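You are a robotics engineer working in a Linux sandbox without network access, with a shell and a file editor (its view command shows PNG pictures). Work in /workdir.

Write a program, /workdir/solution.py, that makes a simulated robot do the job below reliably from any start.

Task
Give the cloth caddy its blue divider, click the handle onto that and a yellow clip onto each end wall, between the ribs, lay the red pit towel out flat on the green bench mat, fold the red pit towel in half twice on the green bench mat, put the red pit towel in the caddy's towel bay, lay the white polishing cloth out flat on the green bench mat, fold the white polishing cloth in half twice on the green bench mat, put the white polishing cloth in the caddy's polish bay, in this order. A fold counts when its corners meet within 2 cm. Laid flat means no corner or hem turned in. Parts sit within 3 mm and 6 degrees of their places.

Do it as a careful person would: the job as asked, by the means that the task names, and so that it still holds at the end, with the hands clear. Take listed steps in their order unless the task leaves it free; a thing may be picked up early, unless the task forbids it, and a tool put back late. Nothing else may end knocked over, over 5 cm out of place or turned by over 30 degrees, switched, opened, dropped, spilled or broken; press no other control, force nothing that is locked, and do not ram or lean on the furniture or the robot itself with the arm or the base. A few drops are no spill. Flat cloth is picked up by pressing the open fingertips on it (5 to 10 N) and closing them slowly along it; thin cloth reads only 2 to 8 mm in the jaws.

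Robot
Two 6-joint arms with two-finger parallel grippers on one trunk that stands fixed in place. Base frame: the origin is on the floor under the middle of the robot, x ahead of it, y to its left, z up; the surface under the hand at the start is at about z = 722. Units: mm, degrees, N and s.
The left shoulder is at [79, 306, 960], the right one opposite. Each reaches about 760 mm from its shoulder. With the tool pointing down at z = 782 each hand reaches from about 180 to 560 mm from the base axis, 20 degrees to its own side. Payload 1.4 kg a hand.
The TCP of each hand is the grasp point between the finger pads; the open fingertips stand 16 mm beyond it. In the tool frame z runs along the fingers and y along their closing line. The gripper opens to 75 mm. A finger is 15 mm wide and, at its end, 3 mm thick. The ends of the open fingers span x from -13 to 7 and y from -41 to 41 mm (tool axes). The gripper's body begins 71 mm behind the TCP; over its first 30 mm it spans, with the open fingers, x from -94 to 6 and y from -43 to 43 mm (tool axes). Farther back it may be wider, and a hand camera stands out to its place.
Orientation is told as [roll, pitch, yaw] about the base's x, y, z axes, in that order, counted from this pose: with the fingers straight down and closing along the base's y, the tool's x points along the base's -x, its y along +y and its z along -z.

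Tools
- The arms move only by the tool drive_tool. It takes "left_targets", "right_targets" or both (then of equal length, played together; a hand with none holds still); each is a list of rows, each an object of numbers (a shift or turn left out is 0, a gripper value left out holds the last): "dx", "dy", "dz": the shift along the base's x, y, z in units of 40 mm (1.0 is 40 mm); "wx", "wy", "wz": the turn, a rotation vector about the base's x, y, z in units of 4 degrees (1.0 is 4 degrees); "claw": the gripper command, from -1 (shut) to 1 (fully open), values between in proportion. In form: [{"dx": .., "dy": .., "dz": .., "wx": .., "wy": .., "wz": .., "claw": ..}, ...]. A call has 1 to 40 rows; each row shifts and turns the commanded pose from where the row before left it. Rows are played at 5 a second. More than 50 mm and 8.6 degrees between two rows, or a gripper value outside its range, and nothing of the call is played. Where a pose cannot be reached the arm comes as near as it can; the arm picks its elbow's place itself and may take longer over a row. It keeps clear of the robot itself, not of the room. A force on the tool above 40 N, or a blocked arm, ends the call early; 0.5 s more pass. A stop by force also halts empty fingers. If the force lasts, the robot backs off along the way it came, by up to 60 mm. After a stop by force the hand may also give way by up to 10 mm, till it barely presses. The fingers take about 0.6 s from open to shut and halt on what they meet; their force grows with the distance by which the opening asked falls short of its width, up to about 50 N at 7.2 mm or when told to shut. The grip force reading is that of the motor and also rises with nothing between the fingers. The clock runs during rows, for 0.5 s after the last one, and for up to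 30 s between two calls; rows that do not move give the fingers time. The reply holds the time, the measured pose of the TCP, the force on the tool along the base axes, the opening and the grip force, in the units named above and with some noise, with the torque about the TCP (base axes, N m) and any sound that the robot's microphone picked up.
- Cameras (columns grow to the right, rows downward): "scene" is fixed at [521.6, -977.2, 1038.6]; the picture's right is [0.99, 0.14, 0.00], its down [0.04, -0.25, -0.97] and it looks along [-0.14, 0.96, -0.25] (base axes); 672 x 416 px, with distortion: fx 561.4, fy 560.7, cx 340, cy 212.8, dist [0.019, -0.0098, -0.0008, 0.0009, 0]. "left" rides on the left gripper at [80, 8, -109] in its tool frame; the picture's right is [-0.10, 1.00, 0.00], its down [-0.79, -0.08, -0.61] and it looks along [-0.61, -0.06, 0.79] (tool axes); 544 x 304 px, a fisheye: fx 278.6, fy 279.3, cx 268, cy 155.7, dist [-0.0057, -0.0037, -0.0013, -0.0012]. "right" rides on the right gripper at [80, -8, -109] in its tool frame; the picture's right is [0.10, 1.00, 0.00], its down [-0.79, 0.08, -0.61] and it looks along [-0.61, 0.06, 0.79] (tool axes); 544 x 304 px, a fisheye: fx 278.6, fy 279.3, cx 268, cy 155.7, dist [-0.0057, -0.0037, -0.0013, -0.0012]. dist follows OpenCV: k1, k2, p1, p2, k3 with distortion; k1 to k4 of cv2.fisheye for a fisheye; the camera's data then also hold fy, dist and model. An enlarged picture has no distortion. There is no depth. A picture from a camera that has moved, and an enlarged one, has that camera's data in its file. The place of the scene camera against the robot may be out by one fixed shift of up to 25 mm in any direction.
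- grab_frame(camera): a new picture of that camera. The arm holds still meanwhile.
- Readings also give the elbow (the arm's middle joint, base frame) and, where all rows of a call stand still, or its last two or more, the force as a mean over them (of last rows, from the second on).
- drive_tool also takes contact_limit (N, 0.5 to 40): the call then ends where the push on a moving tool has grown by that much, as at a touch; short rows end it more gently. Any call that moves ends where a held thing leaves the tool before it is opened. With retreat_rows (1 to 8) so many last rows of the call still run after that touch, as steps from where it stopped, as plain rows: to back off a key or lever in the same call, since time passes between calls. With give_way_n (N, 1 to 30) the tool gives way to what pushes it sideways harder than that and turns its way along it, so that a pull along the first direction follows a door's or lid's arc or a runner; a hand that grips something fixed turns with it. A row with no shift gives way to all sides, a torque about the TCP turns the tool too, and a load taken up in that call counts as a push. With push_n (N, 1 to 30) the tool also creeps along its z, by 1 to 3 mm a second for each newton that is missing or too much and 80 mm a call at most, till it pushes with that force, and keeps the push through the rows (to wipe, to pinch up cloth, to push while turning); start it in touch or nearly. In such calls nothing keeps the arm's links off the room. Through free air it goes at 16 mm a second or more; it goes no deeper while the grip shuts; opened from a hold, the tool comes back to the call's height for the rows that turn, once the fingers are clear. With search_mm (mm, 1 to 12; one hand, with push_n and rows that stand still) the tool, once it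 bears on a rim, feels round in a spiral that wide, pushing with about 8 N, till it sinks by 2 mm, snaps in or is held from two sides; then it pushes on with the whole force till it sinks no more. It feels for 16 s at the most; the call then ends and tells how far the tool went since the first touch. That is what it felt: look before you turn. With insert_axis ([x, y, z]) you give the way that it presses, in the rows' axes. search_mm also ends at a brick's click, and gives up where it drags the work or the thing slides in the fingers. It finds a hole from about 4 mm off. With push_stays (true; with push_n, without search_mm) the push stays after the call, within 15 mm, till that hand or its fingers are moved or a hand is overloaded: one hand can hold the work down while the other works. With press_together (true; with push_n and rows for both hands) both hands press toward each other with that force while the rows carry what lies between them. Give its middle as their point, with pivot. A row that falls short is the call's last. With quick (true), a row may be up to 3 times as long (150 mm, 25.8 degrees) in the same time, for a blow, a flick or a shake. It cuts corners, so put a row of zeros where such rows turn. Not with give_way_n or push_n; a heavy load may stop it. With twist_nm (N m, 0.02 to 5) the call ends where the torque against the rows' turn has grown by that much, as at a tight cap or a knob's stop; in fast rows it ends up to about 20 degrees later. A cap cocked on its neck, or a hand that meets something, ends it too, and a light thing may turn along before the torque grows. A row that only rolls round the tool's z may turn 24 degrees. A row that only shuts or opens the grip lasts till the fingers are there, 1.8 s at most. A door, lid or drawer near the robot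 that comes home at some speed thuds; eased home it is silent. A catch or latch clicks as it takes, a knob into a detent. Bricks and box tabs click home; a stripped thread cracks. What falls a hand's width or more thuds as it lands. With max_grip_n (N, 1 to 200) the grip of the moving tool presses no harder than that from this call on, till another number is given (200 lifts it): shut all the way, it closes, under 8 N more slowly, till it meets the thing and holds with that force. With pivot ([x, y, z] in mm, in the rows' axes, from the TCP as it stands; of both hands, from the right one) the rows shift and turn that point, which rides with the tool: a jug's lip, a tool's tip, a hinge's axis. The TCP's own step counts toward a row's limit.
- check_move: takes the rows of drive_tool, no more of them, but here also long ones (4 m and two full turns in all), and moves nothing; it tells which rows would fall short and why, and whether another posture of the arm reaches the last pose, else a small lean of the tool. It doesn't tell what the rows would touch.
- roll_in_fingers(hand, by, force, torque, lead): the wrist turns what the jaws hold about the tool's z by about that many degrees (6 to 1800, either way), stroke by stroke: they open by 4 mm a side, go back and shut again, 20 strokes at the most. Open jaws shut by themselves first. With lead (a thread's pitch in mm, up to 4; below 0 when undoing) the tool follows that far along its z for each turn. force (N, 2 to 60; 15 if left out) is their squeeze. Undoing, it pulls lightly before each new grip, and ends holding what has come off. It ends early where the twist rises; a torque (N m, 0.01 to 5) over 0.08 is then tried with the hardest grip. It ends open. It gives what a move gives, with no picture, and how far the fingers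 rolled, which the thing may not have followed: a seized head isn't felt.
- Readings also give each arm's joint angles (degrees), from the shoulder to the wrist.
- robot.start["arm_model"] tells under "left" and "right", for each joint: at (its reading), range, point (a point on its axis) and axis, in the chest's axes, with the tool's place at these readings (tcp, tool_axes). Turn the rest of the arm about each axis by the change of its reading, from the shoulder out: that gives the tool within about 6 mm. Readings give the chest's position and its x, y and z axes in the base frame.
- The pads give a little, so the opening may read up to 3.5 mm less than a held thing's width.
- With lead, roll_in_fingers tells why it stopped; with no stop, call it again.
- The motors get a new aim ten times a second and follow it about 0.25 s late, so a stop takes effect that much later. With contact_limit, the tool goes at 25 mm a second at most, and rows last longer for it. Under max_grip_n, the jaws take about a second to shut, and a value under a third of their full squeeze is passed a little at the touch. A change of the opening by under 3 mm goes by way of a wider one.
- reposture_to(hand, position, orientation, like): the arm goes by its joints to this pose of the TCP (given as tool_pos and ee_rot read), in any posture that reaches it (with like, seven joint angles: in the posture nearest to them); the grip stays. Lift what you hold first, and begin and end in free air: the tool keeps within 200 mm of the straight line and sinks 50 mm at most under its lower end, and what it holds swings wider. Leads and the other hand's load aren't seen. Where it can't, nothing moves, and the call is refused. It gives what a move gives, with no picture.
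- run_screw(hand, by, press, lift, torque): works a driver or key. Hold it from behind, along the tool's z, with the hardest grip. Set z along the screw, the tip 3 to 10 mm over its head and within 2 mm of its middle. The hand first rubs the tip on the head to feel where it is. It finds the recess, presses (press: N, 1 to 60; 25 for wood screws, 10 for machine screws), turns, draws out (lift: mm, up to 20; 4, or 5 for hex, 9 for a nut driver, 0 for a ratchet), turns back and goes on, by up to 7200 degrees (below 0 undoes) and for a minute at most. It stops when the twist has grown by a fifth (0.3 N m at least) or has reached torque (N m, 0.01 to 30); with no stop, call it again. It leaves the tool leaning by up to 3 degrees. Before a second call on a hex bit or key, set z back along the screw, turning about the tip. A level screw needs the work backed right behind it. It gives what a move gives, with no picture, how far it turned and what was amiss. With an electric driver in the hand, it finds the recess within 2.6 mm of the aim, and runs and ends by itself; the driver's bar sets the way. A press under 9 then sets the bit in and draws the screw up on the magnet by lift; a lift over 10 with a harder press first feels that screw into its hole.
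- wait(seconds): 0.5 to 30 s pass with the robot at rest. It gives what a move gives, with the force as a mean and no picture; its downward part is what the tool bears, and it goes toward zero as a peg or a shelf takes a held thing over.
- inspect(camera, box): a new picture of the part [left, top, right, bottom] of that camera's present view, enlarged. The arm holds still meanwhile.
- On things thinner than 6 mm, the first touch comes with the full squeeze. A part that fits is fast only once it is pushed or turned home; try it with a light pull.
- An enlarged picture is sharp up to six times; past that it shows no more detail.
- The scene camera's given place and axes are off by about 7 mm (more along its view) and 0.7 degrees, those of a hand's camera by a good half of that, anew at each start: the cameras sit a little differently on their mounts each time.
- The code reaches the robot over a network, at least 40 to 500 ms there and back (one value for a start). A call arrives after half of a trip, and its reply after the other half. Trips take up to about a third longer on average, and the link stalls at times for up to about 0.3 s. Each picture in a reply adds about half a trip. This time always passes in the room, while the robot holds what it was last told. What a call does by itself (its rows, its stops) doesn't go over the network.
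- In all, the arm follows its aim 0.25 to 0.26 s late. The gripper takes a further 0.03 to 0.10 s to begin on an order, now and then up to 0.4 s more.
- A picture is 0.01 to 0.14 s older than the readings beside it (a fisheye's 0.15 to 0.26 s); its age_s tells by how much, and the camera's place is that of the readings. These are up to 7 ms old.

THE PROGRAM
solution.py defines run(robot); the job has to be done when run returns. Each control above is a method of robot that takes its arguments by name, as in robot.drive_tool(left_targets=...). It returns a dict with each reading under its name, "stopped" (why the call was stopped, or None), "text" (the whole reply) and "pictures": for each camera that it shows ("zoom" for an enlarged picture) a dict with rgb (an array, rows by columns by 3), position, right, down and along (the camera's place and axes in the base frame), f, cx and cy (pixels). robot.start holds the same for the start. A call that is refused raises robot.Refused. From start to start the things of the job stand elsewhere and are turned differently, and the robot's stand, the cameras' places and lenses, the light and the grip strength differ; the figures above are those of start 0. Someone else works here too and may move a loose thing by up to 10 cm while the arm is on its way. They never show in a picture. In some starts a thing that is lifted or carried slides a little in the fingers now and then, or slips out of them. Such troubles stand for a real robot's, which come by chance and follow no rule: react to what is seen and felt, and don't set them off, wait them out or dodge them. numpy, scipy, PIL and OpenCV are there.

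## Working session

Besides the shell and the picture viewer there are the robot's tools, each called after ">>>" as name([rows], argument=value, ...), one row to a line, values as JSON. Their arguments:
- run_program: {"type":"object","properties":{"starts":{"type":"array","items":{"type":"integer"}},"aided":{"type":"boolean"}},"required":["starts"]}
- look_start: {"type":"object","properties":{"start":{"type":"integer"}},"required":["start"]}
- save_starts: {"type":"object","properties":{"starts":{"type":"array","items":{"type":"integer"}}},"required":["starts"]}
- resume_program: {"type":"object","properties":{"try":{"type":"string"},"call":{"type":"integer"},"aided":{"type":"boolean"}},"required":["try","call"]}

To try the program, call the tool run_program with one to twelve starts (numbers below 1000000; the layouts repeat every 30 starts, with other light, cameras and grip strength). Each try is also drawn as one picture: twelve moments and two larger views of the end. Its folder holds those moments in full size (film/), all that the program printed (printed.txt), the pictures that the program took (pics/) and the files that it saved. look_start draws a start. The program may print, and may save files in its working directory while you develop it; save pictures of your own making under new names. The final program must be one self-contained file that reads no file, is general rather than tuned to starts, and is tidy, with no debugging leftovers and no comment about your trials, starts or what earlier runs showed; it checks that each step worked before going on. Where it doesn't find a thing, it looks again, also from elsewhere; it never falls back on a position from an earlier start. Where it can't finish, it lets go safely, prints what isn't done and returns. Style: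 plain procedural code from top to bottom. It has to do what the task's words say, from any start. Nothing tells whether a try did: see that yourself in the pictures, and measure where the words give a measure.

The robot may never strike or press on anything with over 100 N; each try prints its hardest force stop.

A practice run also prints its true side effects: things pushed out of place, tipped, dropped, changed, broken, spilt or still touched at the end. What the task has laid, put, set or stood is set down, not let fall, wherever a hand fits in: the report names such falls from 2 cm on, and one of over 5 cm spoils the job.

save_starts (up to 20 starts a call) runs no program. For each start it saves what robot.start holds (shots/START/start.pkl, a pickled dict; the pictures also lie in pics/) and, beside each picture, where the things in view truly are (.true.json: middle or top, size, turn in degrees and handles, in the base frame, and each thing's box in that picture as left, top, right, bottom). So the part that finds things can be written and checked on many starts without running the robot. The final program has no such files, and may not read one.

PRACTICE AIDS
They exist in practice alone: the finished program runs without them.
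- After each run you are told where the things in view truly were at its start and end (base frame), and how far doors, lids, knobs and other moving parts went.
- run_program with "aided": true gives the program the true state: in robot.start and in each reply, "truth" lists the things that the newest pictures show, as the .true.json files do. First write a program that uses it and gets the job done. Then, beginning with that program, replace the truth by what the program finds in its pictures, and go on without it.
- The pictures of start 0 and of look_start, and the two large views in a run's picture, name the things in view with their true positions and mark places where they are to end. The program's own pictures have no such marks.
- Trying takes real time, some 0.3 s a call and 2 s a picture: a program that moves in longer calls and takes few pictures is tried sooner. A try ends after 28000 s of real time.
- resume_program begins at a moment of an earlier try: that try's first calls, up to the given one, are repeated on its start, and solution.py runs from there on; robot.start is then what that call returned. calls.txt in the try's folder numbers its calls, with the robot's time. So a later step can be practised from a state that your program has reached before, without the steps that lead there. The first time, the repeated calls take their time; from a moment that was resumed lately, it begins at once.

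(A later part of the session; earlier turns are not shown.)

View /workdir/v/a.png

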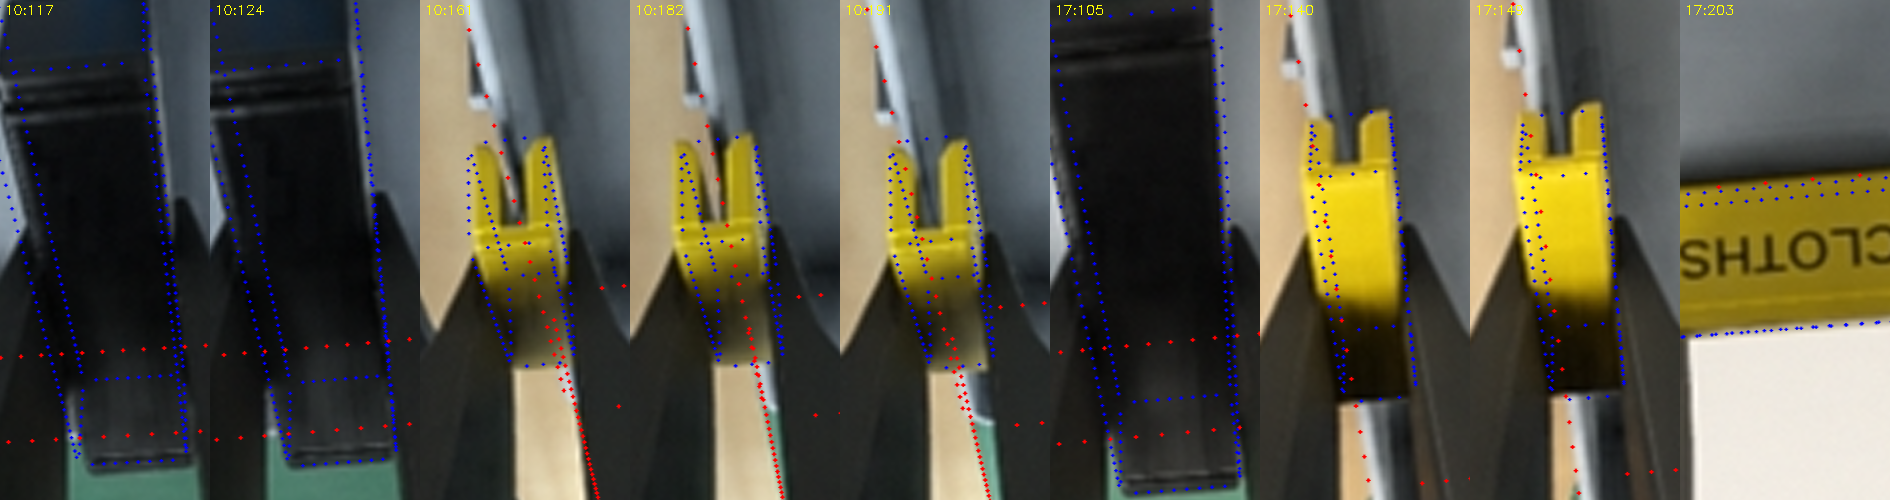

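```bash
cd /workdir && ls && wc -l src/*.py && cat build.sh
```

```text
E.pkl
build.sh
cal0.py
cl.sh
coll.pkl
ed.py
lib.py
mock.py
mont.py
obs.pkl
obs2.pkl
obs3.pkl
p1.py
p2.py
p3.py
pics
runs
sc.py
shots
show.py
solution.py
src
src_008
src_009
start0
sysid.pkl
t1.py
t10.py
t11.py
t12.py
t13.py
t14.py
t15.py
t16.py
t17.py
t18.py
t19.py
t2.py
t20.py
t21.py
t22.py
t23.py
t24.py
t25.py
t26.py
t27.py
t28.py
t29.py
t3.py
t30.py
t31.py
t32.py
t33.py
t34.py
t35.py
t4.py
t5.py
t6.py
t7.py
t8.py
t9.py
v
   437 src/a_motion.py
   405 src/b_vision.py
   453 src/c_parts.py
   594 src/d_cloth.py
    88 src/dbg.py
    92 src/e2.py
    30 src/e3.py
     6 src/e4.py
    27 src/e5.py
    25 src/e6.py
    55 src/e7.py
    98 src/p0_base.py
    11 src/y_begin.py
  2321 total
#!/bin/bash
# ./build.sh e3  -> experiment ; ./build.sh -> final
cd /workdir/src
if [ -n "$1" ]; then cat [a-d]_*.py y_*.py dbg.py $1.py > ../solution.py; else cat [a-d]_*.py y_*.py z_*.py > ../solution.py; fi
```

```bash
cd /workdir && cat src/a_motion.py
```

```text
"""Assembles the cloth caddy, then lays out, folds and stows the towel and the polishing cloth.

Lengths are in mm, angles in degrees. A pose is a pair (position, rotation matrix) in the base frame.
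"""
import cv2
import numpy as np
from scipy.linalg import block_diag
from scipy.spatial.transform import Rotation

# ---------------------------------------------------------------- geometry

UP = np.array([0.0, 0.0, 1.0])
FLAT = np.array([1.0, 1.0, 0.0])
S = {}  # what the program knows at present; filled by begin()


def turn(vector):
    return cv2.Rodrigues(np.radians(np.array(vector, float)))[0]


def yaw(angle):
    return turn([0, 0, angle])


def turn_vector(rotation):
    return Rotation.from_matrix(rotation).as_rotvec(degrees=True)


def length(vector):
    return np.linalg.norm(vector, axis=-1)


def unit(vector):
    vector = np.asarray(vector, float)
    return vector / (length(vector)[..., None] + 1e-12)


def bearing(vector):
    return np.degrees(np.arctan2(vector[1], vector[0]))


def wrap(angle, period=360):
    return (angle + period / 2) % period - period / 2


def place(pose, points):
    """From a pose's own frame to the frame that the pose is given in."""
    return pose[0] + np.asarray(points, float) @ pose[1].T


def local(pose, points):
    return (np.asarray(points, float) - pose[0]) @ pose[1]


def compose(a, b):
    return place(a, b[0]), a[1] @ b[1]


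def invert(pose):
    return -pose[0] @ pose[1], pose[1].T


def raised(pose, height):
    return pose[0] + height * UP, pose[1]


def shifted(pose, shift):
    return pose[0] + shift, pose[1]


def pivoted(pose, point, vector):
    """A pose turned about a point."""
    return point + turn(vector) @ (pose[0] - point), turn(vector) @ pose[1]


def at_height(point, z):
    return np.array([point[0], point[1], z], float)


# ---------------------------------------------------------------- the arms

SIDE = {'left': 1, 'right': -1}
DOWN = np.diag([-1.0, 1.0, -1.0])
TIP = np.array([4.0, 0.0, 16.0])  # the fingertips, in the tool frame
UPPER_ARM, FOREARM, WRIST, ELBOW_BEND = 264.0, 252.2, 74.0, np.radians(13.77)
FLANGE = np.array([44.06, 0.0, 166.3])
JOINT_LOW = np.array([-143, -83, 42, -83, 7, -113])
JOINT_HIGH = np.array([143, 113, 170, 83, 173, 113])
DEAD_BAND = np.array([0.5, 1.1, 0.95, 0.83, 0.84, 0.85])  # how far friction and play keep a joint behind its command
PLAY = np.array([0.2, 0.06, 0.05, 0.08, 0.12, 0.2])
RATTLE = np.array([0.2, 0.1, 0.1, 0.25, 0.3, 0.3])
STIFFNESS = np.array([80.0, 80.0, 80.0, 10.0, 10.0, 10.0])  # N m per radian
# The room that the robot keeps round an arm, as balls: link (upper arm, forearm, wrist, tool), place on it and radius.
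BALLS = np.array([[0, 0, 0, 10, 70], [0, 0, 0, -100, 52], [1, -35, 0, -200, 58], [1, -35, 0, -140, 42], [1, -35, 0, -80, 40],
                  [1, 0, 0, 0, 54], [1, 29, 0, 28, 43], [2, -67, 0, -4, 38], [2, -25, 0, 0, 38], [2, 20, 0, -10, 40],
                  [3, -44, 0, -110, 36], [3, -90, 50, -68, 15], [3, -90, -50, -68, 15], [3, -80, 0, -76, 22], [3, -12, 63, -66, 11],
                  [3, -12, -63, -66, 11], [3, 84, 0, -124, 17], [3, 40, 0, -112, 12], [3, -35, 45, -22, 14], [3, -35, -45, -22, 14],
                  [3, -4, 0, -4, 36]], float)
TABLE = 722.0
CLEAR = TABLE + 128  # a TCP this high passes over everything on the bench

# Calibration, estimated from the pictures. For each arm: joint offsets (6), the camera's shift and turn on its
# mount (6), the arm base's shift and turn (6) and sag (3). For the mat and the caddy: x, y and yaw.
SLOT = {'left': slice(0, 21), 'right': slice(21, 42), 'mat': slice(42, 45), 'caddy': slice(45, 48)}
ARM_GUESS = np.r_[0, -0.5, 0.2, np.zeros(13), -0.55, 0, 0.04, 0.07, 0.42]
ARM_SPREAD = np.r_[0.6, 0.8, 1, 2.4, 1.4, 2.7, 3, 3, 3.7, [0.35] * 3, 5, 3, 3, 0.3, 0.5, 0.4, 0.03, 0.1, 0.3]


def arm_base(hand):
    return np.array([60.0, 300.0 * SIDE[hand], 960.0])


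def forward(hand, joints):
    swing, shoulder, elbow, wrist, roll, spin = np.radians(joints)
    out = np.array([np.cos(swing), np.sin(swing), 0])
    side = np.array([-out[1], out[0], 0])
    pitch = shoulder + elbow + wrist
    links = np.array([UPPER_ARM, FOREARM, WRIST])
    slopes = np.array([shoulder, shoulder + elbow - ELBOW_BEND, pitch])
    centre = arm_base(hand) + out * (20 + links @ np.sin(slopes)) + UP * (links @ np.cos(slopes))
    ahead = out * np.sin(pitch) + UP * np.cos(pitch)
    x = out * np.cos(pitch) - UP * np.sin(pitch)
    y = side * np.sin(roll) - ahead * np.cos(roll)
    rotation = np.column_stack([x * np.cos(spin) + y * np.sin(spin), y * np.cos(spin) - x * np.sin(spin),
                                ahead * np.sin(roll) + side * np.cos(roll)])
    return centre + rotation @ FLANGE, rotation


def inverse(hand, pose):
    """Joint angles for a pose; the elbow comes out straight if the pose is too far away."""
    centre = pose[0] - pose[1] @ FLANGE - arm_base(hand)
    swing = np.arctan2(centre[1], centre[0])
    out = np.array([np.cos(swing), np.sin(swing), 0])
    side = np.array([-out[1], out[0], 0])
    z = pose[1][:, 2]
    pitch = np.arctan2(z @ out, z[2]) % (2 * np.pi)
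    radius, height = centre @ out - 20 - WRIST * np.sin(pitch), centre[2] - WRIST * np.cos(pitch)
    bend = np.arccos(max(-1, min(1, (radius ** 2 + height ** 2 - UPPER_ARM ** 2 - FOREARM ** 2) / (2 * UPPER_ARM * FOREARM))))
    shoulder = np.arctan2(radius, height) - np.arctan2(FOREARM * np.sin(bend), UPPER_ARM + FOREARM * np.cos(bend))
    roll = np.arccos(max(-1, min(1, z @ side)))
    x = out * np.cos(pitch) - UP * np.sin(pitch)
    y = side * np.sin(roll) - (out * np.sin(pitch) + UP * np.cos(pitch)) * np.cos(roll)
    spin = np.arctan2(y @ pose[1][:, 0], x @ pose[1][:, 0])
    return np.degrees([swing, shoulder, bend + ELBOW_BEND, pitch - shoulder - bend - ELBOW_BEND, roll, spin])


def joint_error(errors, joints):
    """By how much the true joint angles exceed the motors' readings."""
    _, shoulder, elbow, wrist, roll, _ = np.radians(joints)
    on_wrist = (0.74 + 0.6 * np.sin(roll)) * np.sin(shoulder + elbow + wrist)
    on_elbow = on_wrist + 4.5 * np.sin(shoulder + elbow - ELBOW_BEND)
    error = errors[:6].copy()
    error[1:4] += errors[18:21] * [on_elbow + 7.9 * np.sin(shoulder), on_elbow, on_wrist]
    return error


def base_error(hand, errors):
    rotation = turn(errors[15:18])
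    shift = errors[12:15] + [4.4 * errors[3], 2.2 * errors[4], 0]  # wrist offsets turn the hand more than they move its tips
    return arm_base(hand) + shift - rotation @ arm_base(hand), rotation


def errors_of(hand):
    return S['calibration'][SLOT[hand]]


def reading(hand):
    rotation = Rotation.from_euler('xyz', S['reply'][hand + '_ee_rot'], degrees=True).as_matrix()
    return np.array(S['reply'][hand + '_tool_pos'], float), rotation @ DOWN


def opening(hand):
    return S['reply'][hand + '_opening']


def true_joints(hand, read, errors):
    joints = inverse(hand, read)
    return joints + joint_error(errors, joints) - PLAY * np.tanh((inverse(hand, S['command'][hand]) - joints) / 0.3)


def true_pose(hand, read, errors):
    return compose(base_error(hand, errors), forward(hand, true_joints(hand, read, errors)))


def tool(hand):
    """Where the TCP truly is."""
    return true_pose(hand, reading(hand), errors_of(hand))


def joints_for(hand, pose):
    return inverse(hand, compose(invert(base_error(hand, errors_of(hand))), pose))


def pose_at(hand, joints):
    return compose(base_error(hand, errors_of(hand)), forward(hand, joints))


def goal(hand):
    """Where the TCP will be after the moves planned so far."""
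    return pose_at(hand, S['goal'][hand])


def reserve(hand, pose):
    """The least distance of a joint from the end of its useful range; below zero the pose is out of reach."""
    joints = joints_for(hand, pose)
    return min((joints - JOINT_LOW).min(), (JOINT_HIGH - joints).min())


def arm_balls(hand, joints):
    """The centres of the balls that fill an arm."""
    swing, shoulder, elbow, wrist = joints[:4]
    point, links = arm_base(hand) + 20 * yaw(swing)[:, 0], []
    for span, slope in ((UPPER_ARM, shoulder), (FOREARM, shoulder + elbow - np.degrees(ELBOW_BEND)), (WRIST, shoulder + elbow + wrist)):
        rotation = yaw(swing) @ turn([0, slope, 0])
        point = point + span * rotation[:, 2]
        links.append((point, rotation))
    links.append(forward(hand, joints))
    return np.vstack([place(link, BALLS[BALLS[:, 0] == index, 1:4]) for index, link in enumerate(links)])


def balls_at(hand, pose):
    joints = joints_for(hand, pose)
    return arm_balls(hand, joints - joint_error(errors_of(hand), joints))


def arms_apart(left, right):
    """The gaps between all balls of the left arm and all of the right."""
    return length(left[..., :, None, :] - right[..., None, :, :]) - BALLS[:, 4:] - BALLS[:, 4]


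def trunk_room(balls):
    """How far an arm stays from the beam that crosses the robot's trunk."""
    return (length(np.maximum(np.abs(balls - [0, 0, 831.5]) - [162, 420, 29.5], 0)) - BALLS[:, 4])[2:].min()


def aim(point, heading, tilt):
    """The pose with the fingertips at a point, leaning so that they point along a heading, with the jaws level."""
    rotation = yaw(heading) @ turn([0, -tilt, 0]) @ DOWN
    return point - rotation @ TIP, rotation


def outward(hand, point):
    return bearing(point - arm_base(hand))


def leaning(hand, point, rotation):
    """The pose with the fingertips at a point that the arm reaches with the least lean and spin away from a rotation."""
    across, poses = yaw(outward(hand, point))[:, 1], []
    for lean in sorted(range(-60, 90, 3), key=abs):
        turned = turn(-lean * across) @ rotation
        spin = S['goal'][hand][5] + wrap(joints_for(hand, (point - turned @ TIP, turned))[5] - S['goal'][hand][5])
        turned = turned @ yaw(np.clip(spin, -104, 104) - spin)
        poses.append((point - turned @ TIP, turned))
        if reserve(hand, poses[-1]) > 4:
            return poses[-1]
    return max(poses, key=lambda pose: reserve(hand, pose))


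def reach(hand, point, tilt=0):
    return leaning(hand, point, aim(point, outward(hand, point), tilt)[1])


# ---------------------------------------------------------------- moving

def forget_command(hand):
    """After a stop the robot takes the place where the hand stands as its new command."""
    S['command'][hand] = reading(hand)
    S['goal'][hand] = true_joints(hand, reading(hand), errors_of(hand))
    S['lead'][hand], S['trim'][hand] = np.zeros(6), np.zeros(6)
    S['push'][hand] = np.zeros(3)


def levers(hand, joints, point=TIP):
    """How a point of the tool moves with each joint, in mm a degree."""
    at = place(forward(hand, joints), point)
    return np.array([place(forward(hand, joints + step), point) - at for step in np.eye(6) * 0.01]) / 0.01


def queue_row(hand):
    """Queues the command that takes the joints to their goal against friction and makes them give the push."""
    joints = S['goal'][hand]
    command = joints - joint_error(errors_of(hand), joints) + S['lead'][hand] + S['trim'][hand]
    if S['push'][hand].any():
        torques = np.degrees(levers(hand, joints)) @ S['push'][hand] / 1000
        command += np.degrees(torques / STIFFNESS)
    S['queue'][hand].append((forward(hand, np.clip(command, JOINT_LOW - [4, 4, 20, 4, 4, 4], JOINT_HIGH + 4)), S['claw'][hand]))


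def route(hand, pose, count):
    """Joint angles along the straight line to a pose, or straight through joint space if that line can't be held."""
    start, first, last = goal(hand), S['goal'][hand], joints_for(hand, pose)
    swing = turn_vector(pose[1] @ start[1].T)
    shares = np.arange(count + 1) / count
    path = np.array([joints_for(hand, (start[0] + share * (pose[0] - start[0]), turn(share * swing) @ start[1])) for share in shares])
    low, high = np.min([JOINT_LOW, first, last], 0) - 2, np.max([JOINT_HIGH, first, last], 0) + 2
    if (path < low).any() or (path > high).any() or np.abs(np.diff(path, axis=0)).max() > 30:
        path = first + shares[:, None] * (last - first)
    return path[1:]


def rows_needed(hand, pose, step):
    swing = max(length(turn_vector(pose[1] @ goal(hand)[1].T)), abs(joints_for(hand, pose)[5] - S['goal'][hand][5]) * 0.8)
    return int(max(length(pose[0] - goal(hand)[0]) / step, swing / 7)) + 1


def plan(hand, pose=None, claw=None, step=35, rows=None, push=None):
    """Queues a move (step: mm a row). The opening and the force on what the tips touch change evenly along it."""
    pose = pose or goal(hand)
    count = rows or rows_needed(hand, pose, step)
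    for index, joints in enumerate(route(hand, pose, count)):
        S['lead'][hand] = np.clip(S['lead'][hand] + (joints - S['goal'][hand]) * DEAD_BAND / 0.2, -DEAD_BAND, DEAD_BAND)
        S['goal'][hand] = joints
        if claw is not None:
            S['claw'][hand] += (claw - S['claw'][hand]) / (count - index)
        if push is not None:
            S['push'][hand] = S['push'][hand] + (push - S['push'][hand]) / (count - index)
        queue_row(hand)


def pause(hand, rows):
    for _ in range(rows):
        queue_row(hand)


def plan_together(poses, step=35, **options):
    """Queues moves of one or both hands that begin and end at the same time."""
    longest = max(len(queue) for queue in S['queue'].values())
    count = max(rows_needed(hand, pose, step) for hand, pose in poses.items())
    for hand, pose in poses.items():
        pause(hand, longest - len(S['queue'][hand]))
        plan(hand, pose, rows=count, **options)


def stagger():
    """Delays one hand's queued moves by as few rows as keep the arms apart."""
    if not all(S['queue'].values()):
        return
    rows = {hand: [(S['command'][hand], S['queue'][hand][0][1])] + S['queue'][hand] for hand in SIDE}
    left, right = (np.array([arm_balls(hand, inverse(hand, pose)) for pose, _ in rows[hand]]) for hand in SIDE)
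    room, ticks, best = arms_apart(left[:, None], right).min(axis=(2, 3)), np.arange(len(left) + len(right)), (-np.inf, 0)
    for delay in range(-len(left), len(right) + 1):
        gaps = room[np.clip(ticks - max(delay, 0), 0, len(left) - 1), np.clip(ticks + min(delay, 0), 0, len(right) - 1)]
        best = max(best, (min(gaps.min(), 35) - 0.3 * abs(delay), delay))
    for hand in SIDE:
        S['queue'][hand][:0] = rows[hand][:1] * max(0, best[1] * SIDE[hand])


def play():
    """Runs the queued moves. Tells whether they ran to their end."""
    hands = [hand for hand in SIDE if S['queue'][hand]]
    rows = {hand: [] for hand in hands}
    for index in range(max(len(queue) for queue in S['queue'].values())):
        steps = {}
        for hand in hands:
            pose, claw = S['queue'][hand][min(index, len(S['queue'][hand]) - 1)]
            steps[hand] = pose[0] - S['command'][hand][0], turn_vector(pose[1] @ S['command'][hand][1].T), claw
            S['command'][hand] = pose
        parts = 1 + int(max(max(length(shift) / 49.5, length(swing) / 8.5) for shift, swing, _ in steps.values()))
        for hand, (shift, swing, claw) in steps.items():
            values = np.r_[shift / 40 / parts, swing / 4 / parts, np.clip(claw / 37.5 - 1, -1, 1)]
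            rows[hand] += [dict(zip(('dx', 'dy', 'dz', 'wx', 'wy', 'wz', 'claw'), values.tolist()))] * parts
    S['queue'] = {hand: [] for hand in SIDE}
    for first in range(0, len(rows[hands[0]]) if hands else 0, 40):
        S['reply'] = S['robot'].drive_tool(**{hand + '_targets': rows[hand][first:first + 40] for hand in hands})
        S['snaps'] += 'snap' in S['reply']['text'] or 'click' in S['reply']['text']
        if S['reply']['stopped'] or 'out of reach' in S['reply']['text']:
            for hand in hands:
                forget_command(hand)
            return False
    return True


def travel(hand, pose, claw=None, height=CLEAR):
    """Queues a move that rises clear, crosses over and comes down to a pose."""
    start = goal(hand)
    if length((pose[0] - start[0]) * FLAT) > 12 or length(turn_vector(pose[1] @ start[1].T)) > 10:
        if start[0][2] < height - 5:
            plan(hand, raised(start, height - start[0][2]))
            pause(hand, 1)
        S['trim'][hand] = np.zeros(6)
        plan(hand, raised(pose, max(0, height - pose[0][2])), claw, step=42)
    plan(hand, pose, claw, step=25)


def tips(hand):
    return place(tool(hand), TIP)


def relax(hand):
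    """Queues a row that takes all force off the hand where it stands."""
    S['goal'][hand] = joints_for(hand, tool(hand))
    S['lead'][hand], S['trim'][hand], S['push'][hand] = np.zeros(6), np.zeros(6), np.zeros(3)
    queue_row(hand)


def dip(hand, depth, rows):
    """Queues a move down by the shoulder alone, which leaves the other joints as they stand."""
    change = -depth / levers(hand, S['goal'][hand])[1, 2]
    S['lead'][hand][1] = np.sign(change) * DEAD_BAND[1]
    for _ in range(rows):
        S['goal'][hand] = S['goal'][hand] + [0, change / rows, 0, 0, 0, 0]
        queue_row(hand)


def hover(hand, pose, height):
    """Queues a move to where a dip by a height ends in a pose."""
    target = joints_for(hand, pose)
    target[1] += height / levers(hand, target)[1, 2]
    plan(hand, pose_at(hand, target), step=7)
    pause(hand, 1)


def line_up(hand, pose, point=TIP, tolerance=0.9):
    """Lets the wrist make up for the other joints' friction, until a dip would take a point of the tool to its place in a pose.

    Tells whether it stood nearly right from the first."""
    target = joints_for(hand, pose)
    lever = levers(hand, target, point)
    sway = length(lever - lever[1] * lever[:, 2:] / lever[1, 2])
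    urge, misses = np.zeros(6), []
    while play() and len(misses) < 7:
        joints = joints_for(hand, tool(hand))
        steps = np.linalg.solve(lever[[1, 3, 4]].T, (target - joints) @ lever)[1:]
        misses.append((np.abs(steps) * sway[3:5]).max())
        note('line', steps * sway[3:5])
        if misses[-1] <= tolerance + 0.3 * (len(misses) == 1):
            return len(misses) == 1
        for joint, step in zip((3, 4), steps):
            if abs(step) * sway[joint] > tolerance:
                way = np.sign(step)
                urge[joint] = urge[joint] * 1.3 + 0.14 * way if urge[joint] * way > 0 else 0.01 * way
                S['lead'][hand][joint] = way * DEAD_BAND[joint]
                S['trim'][hand][joint] = np.clip(joints[joint] + step + urge[joint] - S['goal'][hand][joint], -3.5, 3.5)
        pause(hand, 1)
    return False
```

```bash
cd /workdir && cat src/d_cloth.py | head -330
```

```text
# ---------------------------------------------------------------- seeing cloth

CELL = 1.5  # the size of a pixel in a cloth's map
EAST, NORTH = np.array([1.0, 0.0, 0.0]), np.array([0.0, 1.0, 0.0])
V = dict(span=36, margin=7, force=6, shift=1, release='iron', iron=2, stroke=0, height=14, drag=70, tug=2, edge=5, thrust=2, bite=30, h2=7, h4=12, style='diag')


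def on_mat(x, y, height=0.0):
    return place(frame('mat'), [x, y, MAT_TOP + height])


def work_spot():
    """The place on the mat for the middle of an open cloth, where both hands reach it best."""
    return on_mat(np.clip(418 - frame('mat')[0][0], -24, 24), 8)


def cloth_evidence(view, cloth, grid):
    """Above zero where the line of sight to a point of a grid meets the cloth."""
    evidence = sample(tint(view, cloth['colour']), project(view, grid))
    behind = sight_crossing(view, grid, TABLE)
    evidence[local(frame('mat'), behind)[..., 0] < -MAT[0] / 2 - 28] = -1
    evidence[over_caddy(view, grid, RIM, 9) | over_caddy(view, grid, TABLE, 7)] = -1
    if cloth['colour'] == 'white':
        evidence[sample(np.float32(cover(view, place(S['holder'][0], box_corners(S['holder'][1])))), project(view, grid)) > 0] = -1
    return evidence


def map_cloth(view, cloth, centre):
    """The cloth as a view shows it from above: its outline, its area and each point's depth inside it. None if it isn't there."""
    grid = ground(centre, 330, CELL)
    evidence = cloth_evidence(view, cloth, grid)
    wood = np.uint8((sample(tint(view, 'wood'), project(view, grid)) > 0) | (sample(tint(view, 'green'), project(view, grid)) > 0))
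    wood = cv2.morphologyEx(wood, cv2.MORPH_OPEN, np.ones((7, 7)))
    if not wood.any():
        return None
    bench = cv2.fillConvexPoly(np.zeros_like(wood), cv2.convexHull(cv2.findNonZero(wood)), 1)
    mask = cv2.morphologyEx(np.uint8(evidence > 0) * bench, cv2.MORPH_OPEN, cv2.getStructuringElement(cv2.MORPH_CROSS, (3, 3)))
    contours = cv2.findContours(cv2.morphologyEx(mask, cv2.MORPH_CLOSE, np.ones((5, 5))), cv2.RETR_EXTERNAL, cv2.CHAIN_APPROX_NONE)[0]
    contour = max(contours, key=cv2.contourArea, default=None)
    if contour is None or cv2.contourArea(contour) * CELL ** 2 < 0.1 * cloth['side'] ** 2:
        return None
    mask = cv2.drawContours(np.zeros_like(mask), [contour], 0, 1, -1)
    outline = grid[contour[::-1, 0, 1], contour[::-1, 0, 0]]
    outline = (np.roll(outline, 1, 0) + 2 * outline + np.roll(outline, -1, 0)) / 4
    run = np.r_[0, np.cumsum(length(np.diff(outline, axis=0)))]
    outline = np.column_stack([np.interp(np.arange(run[-1]), run, axis) for axis in outline.T])
    unseen = cv2.dilate(np.uint8(np.isnan(evidence)), np.ones((5, 5)))
    return {'grid': grid, 'depth': cv2.distanceTransform(mask, cv2.DIST_L2, 5) * CELL, 'outline': outline, 'view': view,
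            'middle': grid[mask > 0].mean(0), 'open': mask.sum() * (CELL / cloth['side']) ** 2, 'whole': (unseen & mask).sum() < 12}


def depth_at(shape, points):
    cells = np.clip(((points - shape['grid'][0, 0])[..., :2] / CELL).round().astype(int), 0, len(shape['grid']) - 1)
    return shape['depth'][cells[..., 1], cells[..., 0]]


def see_cloth(cloth, near, thickness=3):
    """Maps the cloth from above with the right camera, searching the bench for it if need be."""
    for centre in [near, on_mat(70, -250), on_mat(0, 0), on_mat(230, -120), on_mat(-60, -280)]:
        shape = None
        for height in (370, 420, 460):
            park('left')
            travel('right', sight_pose('right', centre, height, slant=0.04), 75)
            stagger()
            view = look('right', BELOW)
            loosen('mat', 0.5)
            locate(view, 7, ('mat',), 0.4)
            shape = map_cloth(view, cloth, at_height(centre, MAT_TOP + thickness))
            if not shape or shape['whole'] and length((shape['middle'] - centre) * FLAT) < 110:
                break
            centre = at_height(shape['middle'], MAT_TOP)
        if shape:
            note_shape(cloth, shape)
            return shape
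    raise RuntimeError(f"the {cloth['name']} was not found")


def bends(outline, reach):
    """By how much the outline turns at each point, judged over a length to either side."""
    before, after = outline - np.roll(outline, reach, 0), np.roll(outline, -reach, 0) - outline
    return wrap(bearing(after.T) - bearing(before.T))


def cloth_tips(shape):
    """The outline's points, each with how much it looks like one of the cloth's own corners, from 0 to 1."""
    outline = shape['outline']
    near, far = bends(outline, 8), bends(outline, 26)
    strength, found = near + far, []
    for index in np.argsort(-strength):
        if strength[index] < 65 or len(found) == 7:
            break
        if all(abs(wrap(index - tip['index'], len(outline))) > 24 for tip in found):
            likeness = np.exp(-(min(far[index] - 86, 0) / 28) ** 2 - (min(near[index] - 72, 0) / 30) ** 2)
            found.append({'index': index, 'point': outline[index], 'likeness': likeness,
                          'inward': unit(outline[index - 26] + outline[(index + 26) % len(outline)] - 2 * outline[index])})
    return found


def four_sides(shape):
    """The corners of the four-sided figure that best follows the outline, and how far the outline strays from it.

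    The corners run: far left, near left, near right, far right."""
    outline = shape['outline']
    corners = np.c_[cv2.boxPoints(cv2.minAreaRect(np.float32(outline[:, :2]))), [MAT_TOP] * 4]
    corners = corners[np.argsort(bearing((corners - corners.mean(0)).T))]
    corners = max((np.roll(corners, shift, 0) for shift in range(4)), key=lambda order: unit(order[0] - order[1])[0])
    for _ in range(3):
        ways = np.roll(corners, -1, 0) - corners
        across = np.cross(unit(ways)[:, None], outline - corners[:, None])[..., 2]
        along = ((outline - corners[:, None]) * ways[:, None]).sum(2) / length(ways)[:, None] ** 2
        lines = []
        for side in range(4):
            points = outline[(np.abs(across).argmin(0) == side) & (np.abs(along[side] - 0.5) < 0.42), :2]
            if len(points) < 10:
                return corners, np.inf
            dx, dy, x, y = cv2.fitLine(np.float32(points), cv2.DIST_HUBER, 0, 0.01, 0.01)[:, 0]
            lines.append([dy, -dx, dx * y - dy * x])
        crossings = np.cross(np.roll(lines, 1, 0), lines).astype(float)
        if np.abs(crossings[:, 2]).min() < 0.5:
            return corners, np.inf
        corners = np.c_[crossings[:, :2] / crossings[:, 2:], [MAT_TOP] * 4]
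    blunt = length((outline - corners[:, None]) * FLAT).min(1).max()
    return corners, max(np.abs(across).min(0).max(), 0.7 * blunt)


def sides_of(corners):
    return length(np.roll(corners, -1, 0) - corners)


# ---------------------------------------------------------------- holding cloth

def obstacles():
    return caddy_walls() + fitted_parts() + [S['holder']]


def strain(hand, pose, shape, boxes):
    """A cost that grows as a pose nears the arm's limits, the robot's trunk or a thing on the bench. Also gives the arm's balls."""
    balls, points = balls_at(hand, pose), place(pose, shape)
    room = clearance(points, boxes) if points[:, 2].min() < TABLE + 90 else 99
    return max(0, 3 - reserve(hand, pose)) ** 2 + max(0, 14 - trunk_room(balls)) ** 2 + 4 * max(0, 7 - room) ** 2, balls


def crowding(left, right):
    return (np.maximum(0, 26 - arms_apart(left, right)) ** 3).sum(axis=(-1, -2)) ** (2 / 3) / 3


def upper_hand(hand, gap):
    points = hand_points(hand, gap)
    return points[points[:, 2] < 2][::2]


def touches(hand, inner, outer):
    """The ways to set the open fingertips down on two points, each with its cost."""
    gap, found = length(outer - inner) - 3, []
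    shape, boxes = upper_hand(hand, gap), obstacles()
    for side in (1, -1):
        across = side * unit(outer - inner)
        down = unit(across * across[2] - UP)
        for tilt in (0, 12, 22, 30, 36, 40, 44, 48, 52, -12, -24):
            rotation = turn(-tilt * across) @ np.column_stack([np.cross(across, down), across, down])
            pose = (inner + outer) / 2 - rotation @ TIP, rotation
            if reserve(hand, pose) > -6:
                cost, balls = strain(hand, pose, shape, boxes)
                if cost < 90:
                    found.append({'hand': hand, 'inner': inner, 'outer': outer, 'side': side, 'pose': pose, 'gap': gap,
                                  'cost': cost / 20 + max(tilt, -2 * tilt) / 30, 'balls': balls + (inner - outer) * [0.6, 0.6, 0]})
    return found


def best_pair(lefts, rights):
    """The cheapest pinch for each hand such that the arms stay apart, and their cost."""
    if not lefts or not rights:
        return np.inf, None
    lefts, rights = (sorted(found, key=lambda pinch: pinch['cost'])[:70] for found in (lefts, rights))
    balls, costs = np.array([pinch['balls'] for pinch in rights]), np.array([pinch['cost'] for pinch in rights])
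    gaps = np.array([arms_apart(pinch['balls'], balls).min(axis=(1, 2)) for pinch in lefts])
    costs = np.where(gaps > 12, (np.maximum(0, 45 - gaps) / 14) ** 2 + costs + [[pinch['cost']] for pinch in lefts], np.inf)
    left, right = np.unravel_index(costs.argmin(), costs.shape)
    return costs.min(), [lefts[left], rights[right]] if costs.min() < np.inf else None


def roomy(ends):
    """Poses with the fingertips at the given points, turned from the given rotations as far as makes room. Also gives the strain left."""
    poses = {hand: leaning(hand, *ends[hand]) for hand in ends}
    shapes, boxes = {hand: upper_hand(hand, max(24, S['claw'][hand])) for hand in ends}, obstacles()
    states = {hand: strain(hand, poses[hand], shapes[hand], boxes) if hand in ends else (0, balls_at(hand, goal(hand))) for hand in SIDE}
    cost = states['left'][0] + states['right'][0] + crowding(states['left'][1], states['right'][1])
    for _ in range(30):
        best = cost - 2, None, None
        for hand in ends if cost > 4 else ():
            for axis in np.r_[np.eye(3), -np.eye(3)]:
                pose = pivoted(poses[hand], ends[hand][0], 4 * axis)
                trial = dict(states, **{hand: strain(hand, pose, shapes[hand], boxes)})
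                total = trial['left'][0] + trial['right'][0] + crowding(trial['left'][1], trial['right'][1])
                if total < best[0]:
                    best = total, dict(poses, **{hand: pose}), trial
        if not best[1]:
            break
        cost, poses, states = best
    return poses, cost


def carry_cloth(ends, step=35, claw=None, push=None):
    """Queues straight moves of the fingertips to points; each hand takes up the given rotation as nearly as it can."""
    last, _ = roomy(ends)
    count = max(rows_needed(hand, last[hand], step) for hand in ends)
    longest = max(len(queue) for queue in S['queue'].values())
    for hand in ends:
        pause(hand, longest - len(S['queue'][hand]))
    for rest in range(count, 0, -1):
        poses = last if rest == 1 else roomy({hand: (((rest - 1) * place(goal(hand), TIP) + ends[hand][0]) / rest,
                                                     pose_at(hand, ((rest - 1) * S['goal'][hand] + joints_for(hand, last[hand])) / rest)[1]) for hand in ends})[0]
        for hand, pose in poses.items():
            plan(hand, pose, None if claw is None else S['claw'][hand] + (claw - S['claw'][hand]) / rest, rows=1,
                 push=None if push is None else S['push'][hand] + (push - S['push'][hand]) / rest)


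def shift_hands(hands, shift, step=35, **options):
    carry_cloth({hand: (place(goal(hand), TIP) + shift, goal(hand)[1]) for hand in hands}, step, **options)


def has_cloth(hand):
    return 0.5 < opening(hand) < 40


def approach(pinches):
    """Brings the open hands over their pinches, and a hand that has none out of the way. Tells whether they got there."""
    poses = {pinch['hand']: pinch['pose'] for pinch in pinches}
    apart = {hand: pivoted(raised(pose, 105), arm_base(hand), 7 * SIDE[hand] * (len(poses) - 1) * UP) for hand, pose in poses.items()}
    ends = {hand: (place(pose, TIP), pose[1]) for hand, pose in apart.items()}
    above = roomy(ends)[0] if len(ends) == 2 else {hand: leaning(hand, *end) for hand, end in ends.items()}
    for pinch in pinches:
        travel(pinch['hand'], above[pinch['hand']], pinch['gap'])
    for hand in SIDE.keys() - poses.keys():
        park(hand)
    stagger()
    for height, step in ((66, 30), (26, 22), (12, 8)):
        carry_cloth({hand: (place(pose, TIP) + height * UP, pose[1]) for hand, pose in poses.items()}, step)
    plan_together({hand: raised(pose, 10) for hand, pose in poses.items()})
    return play()


def pinch_up(pinches):
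    """Presses the open fingertips on the cloth, closes them along it and lifts a little. Tells whether every hand has cloth."""
    todo = pinches if approach(pinches) else []
    aims = {pinch['hand']: shifted(pinch['pose'], 0.6 * (place(pinch['pose'], TIP) - tips(pinch['hand'])).clip(-6, 6) * FLAT) for pinch in todo}
    for again in (0, 1) if todo else ():
        for pinch in todo:
            hand, inward = pinch['hand'], pinch['inner'] - pinch['outer']
            force = pinch.get('force', V['force']) + 3 * again
            if again:
                plan(hand, claw=pinch['gap'] + 10, rows=2)
                plan(hand, shifted(aims[hand], 5 * unit(inward) + 22 * UP), rows=2)
            plan(hand, shifted(aims[hand], 5 * again * unit(inward)), rows=3)
            plan(hand, rows=2, push=-force * UP)
            note_pressed(todo, pinch)
        for pinch in todo:
            hand, inward = pinch['hand'], pinch['inner'] - pinch['outer']
            plan(hand, shifted(goal(hand), pinch.get('shift', 1) * inward * [0.5, 0.5, 0]), 0, rows=7, push=S['push'][hand] + pinch.get('thrust', 0) * unit(inward * FLAT))
            pause(hand, 2)
        play()
        note_pinch('shut', todo)
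        for pinch in todo:
            pinch['held'] = tips(pinch['hand'])
            relax(pinch['hand'])
            plan(pinch['hand'], raised(goal(pinch['hand']), 16), rows=2)
        play()
        note_pinch('lifted', todo)
        todo = [pinch for pinch in todo if not has_cloth(pinch['hand'])]
        if not todo:
            return True
    drop_cloth([pinch['hand'] for pinch in pinches])
    return False


def drop_cloth(hands, gap=26, away=np.zeros(3)):
    """Opens hands that hold cloth close over the bench, and lifts them away."""
    for hand in hands:
        plan(hand, claw=max(gap, opening(hand) + 14 * has_cloth(hand)), rows=2)
        pause(hand, 1)
    shift_hands(hands, away + 14 * UP, 12)
    shift_hands(hands, 50 * UP, 26)
    play()


def carried(hands):
    """Runs the queued carrying. If it is cut short, sets the cloth down over the mat and tells so."""
    if play():
        return True
    middle = np.mean([tips(hand) for hand in hands], 0)
    shift_hands(hands, at_height(work_spot() + [-50, 20, 0], max(middle[2], MAT_TOP + 200)) - middle, 25)
    play()
    shift_hands(hands, (MAT_TOP + 50 - min(tips(hand)[2] for hand in hands)) * UP, 25)
    play()
    drop_cloth(hands, 40)
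    return False


def upright(rotation):
    """The rotation with its lean taken out."""
    return turn(unit(np.cross(rotation[:, 2], -UP)) * np.degrees(np.arccos(np.clip(-rotation[2, 2], -1, 1)))) @ rotation


def lay(ends, way, drop, drag):
    """Lays cloth that hangs by a drop down along a way, so that the fingertips end as given (point, rotation)."""
    for back, height, step in ((drop + drag, drop + 18, 35), (drop + drag, drop + 13, 2), (0.6 * drag + 25, 40, 26), (0, 0, 16)):
        carry_cloth({hand: (at_height(point - way * back, max(MAT_TOP + height, point[2])), rotation) for hand, (point, rotation) in ends.items()}, step)
    return carried(list(ends))


def smooth_out(pinches, way, level):
    """Undoes pinches that have been brought just over their places: the fingers open along the cloth and stroke it flat."""
    hands, gap = [pinch['hand'] for pinch in pinches], max(pinch['gap'] for pinch in pinches) + 6
    note_held('placed', pinches)
    if V['release'] == 'plain':
        return drop_cloth(hands, away=22 * way)
    carry_cloth({hand: (at_height(place(goal(hand), TIP), level), goal(hand)[1]) for hand in hands}, 7, push=-V['iron'] * UP)
    outward = {pinch['hand']: goal(pinch['hand'])[1][:, 1] * pinch['side'] * FLAT for pinch in pinches}
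    carry_cloth({hand: (place(goal(hand), TIP) + (out - 2 * min(0, out @ way) * way) * gap / 2, goal(hand)[1]) for hand, out in outward.items()}, 4, claw=gap)
    shift_hands(hands, V['stroke'] * way, 7)
    shift_hands(hands, 5 * UP, push=np.zeros(3))
    drop_cloth(hands, gap)


# ---------------------------------------------------------------- laying cloth out flat

def pinch_point(shape, target, across, margin):
    """The point nearest to a target at which both open fingertips stand on the cloth, or None."""
    points = ground(at_height(target, MAT_TOP), 57, CELL).reshape(-1, 3)
    points = points[np.minimum(depth_at(shape, points + across), depth_at(shape, points - across)) >= margin]
```

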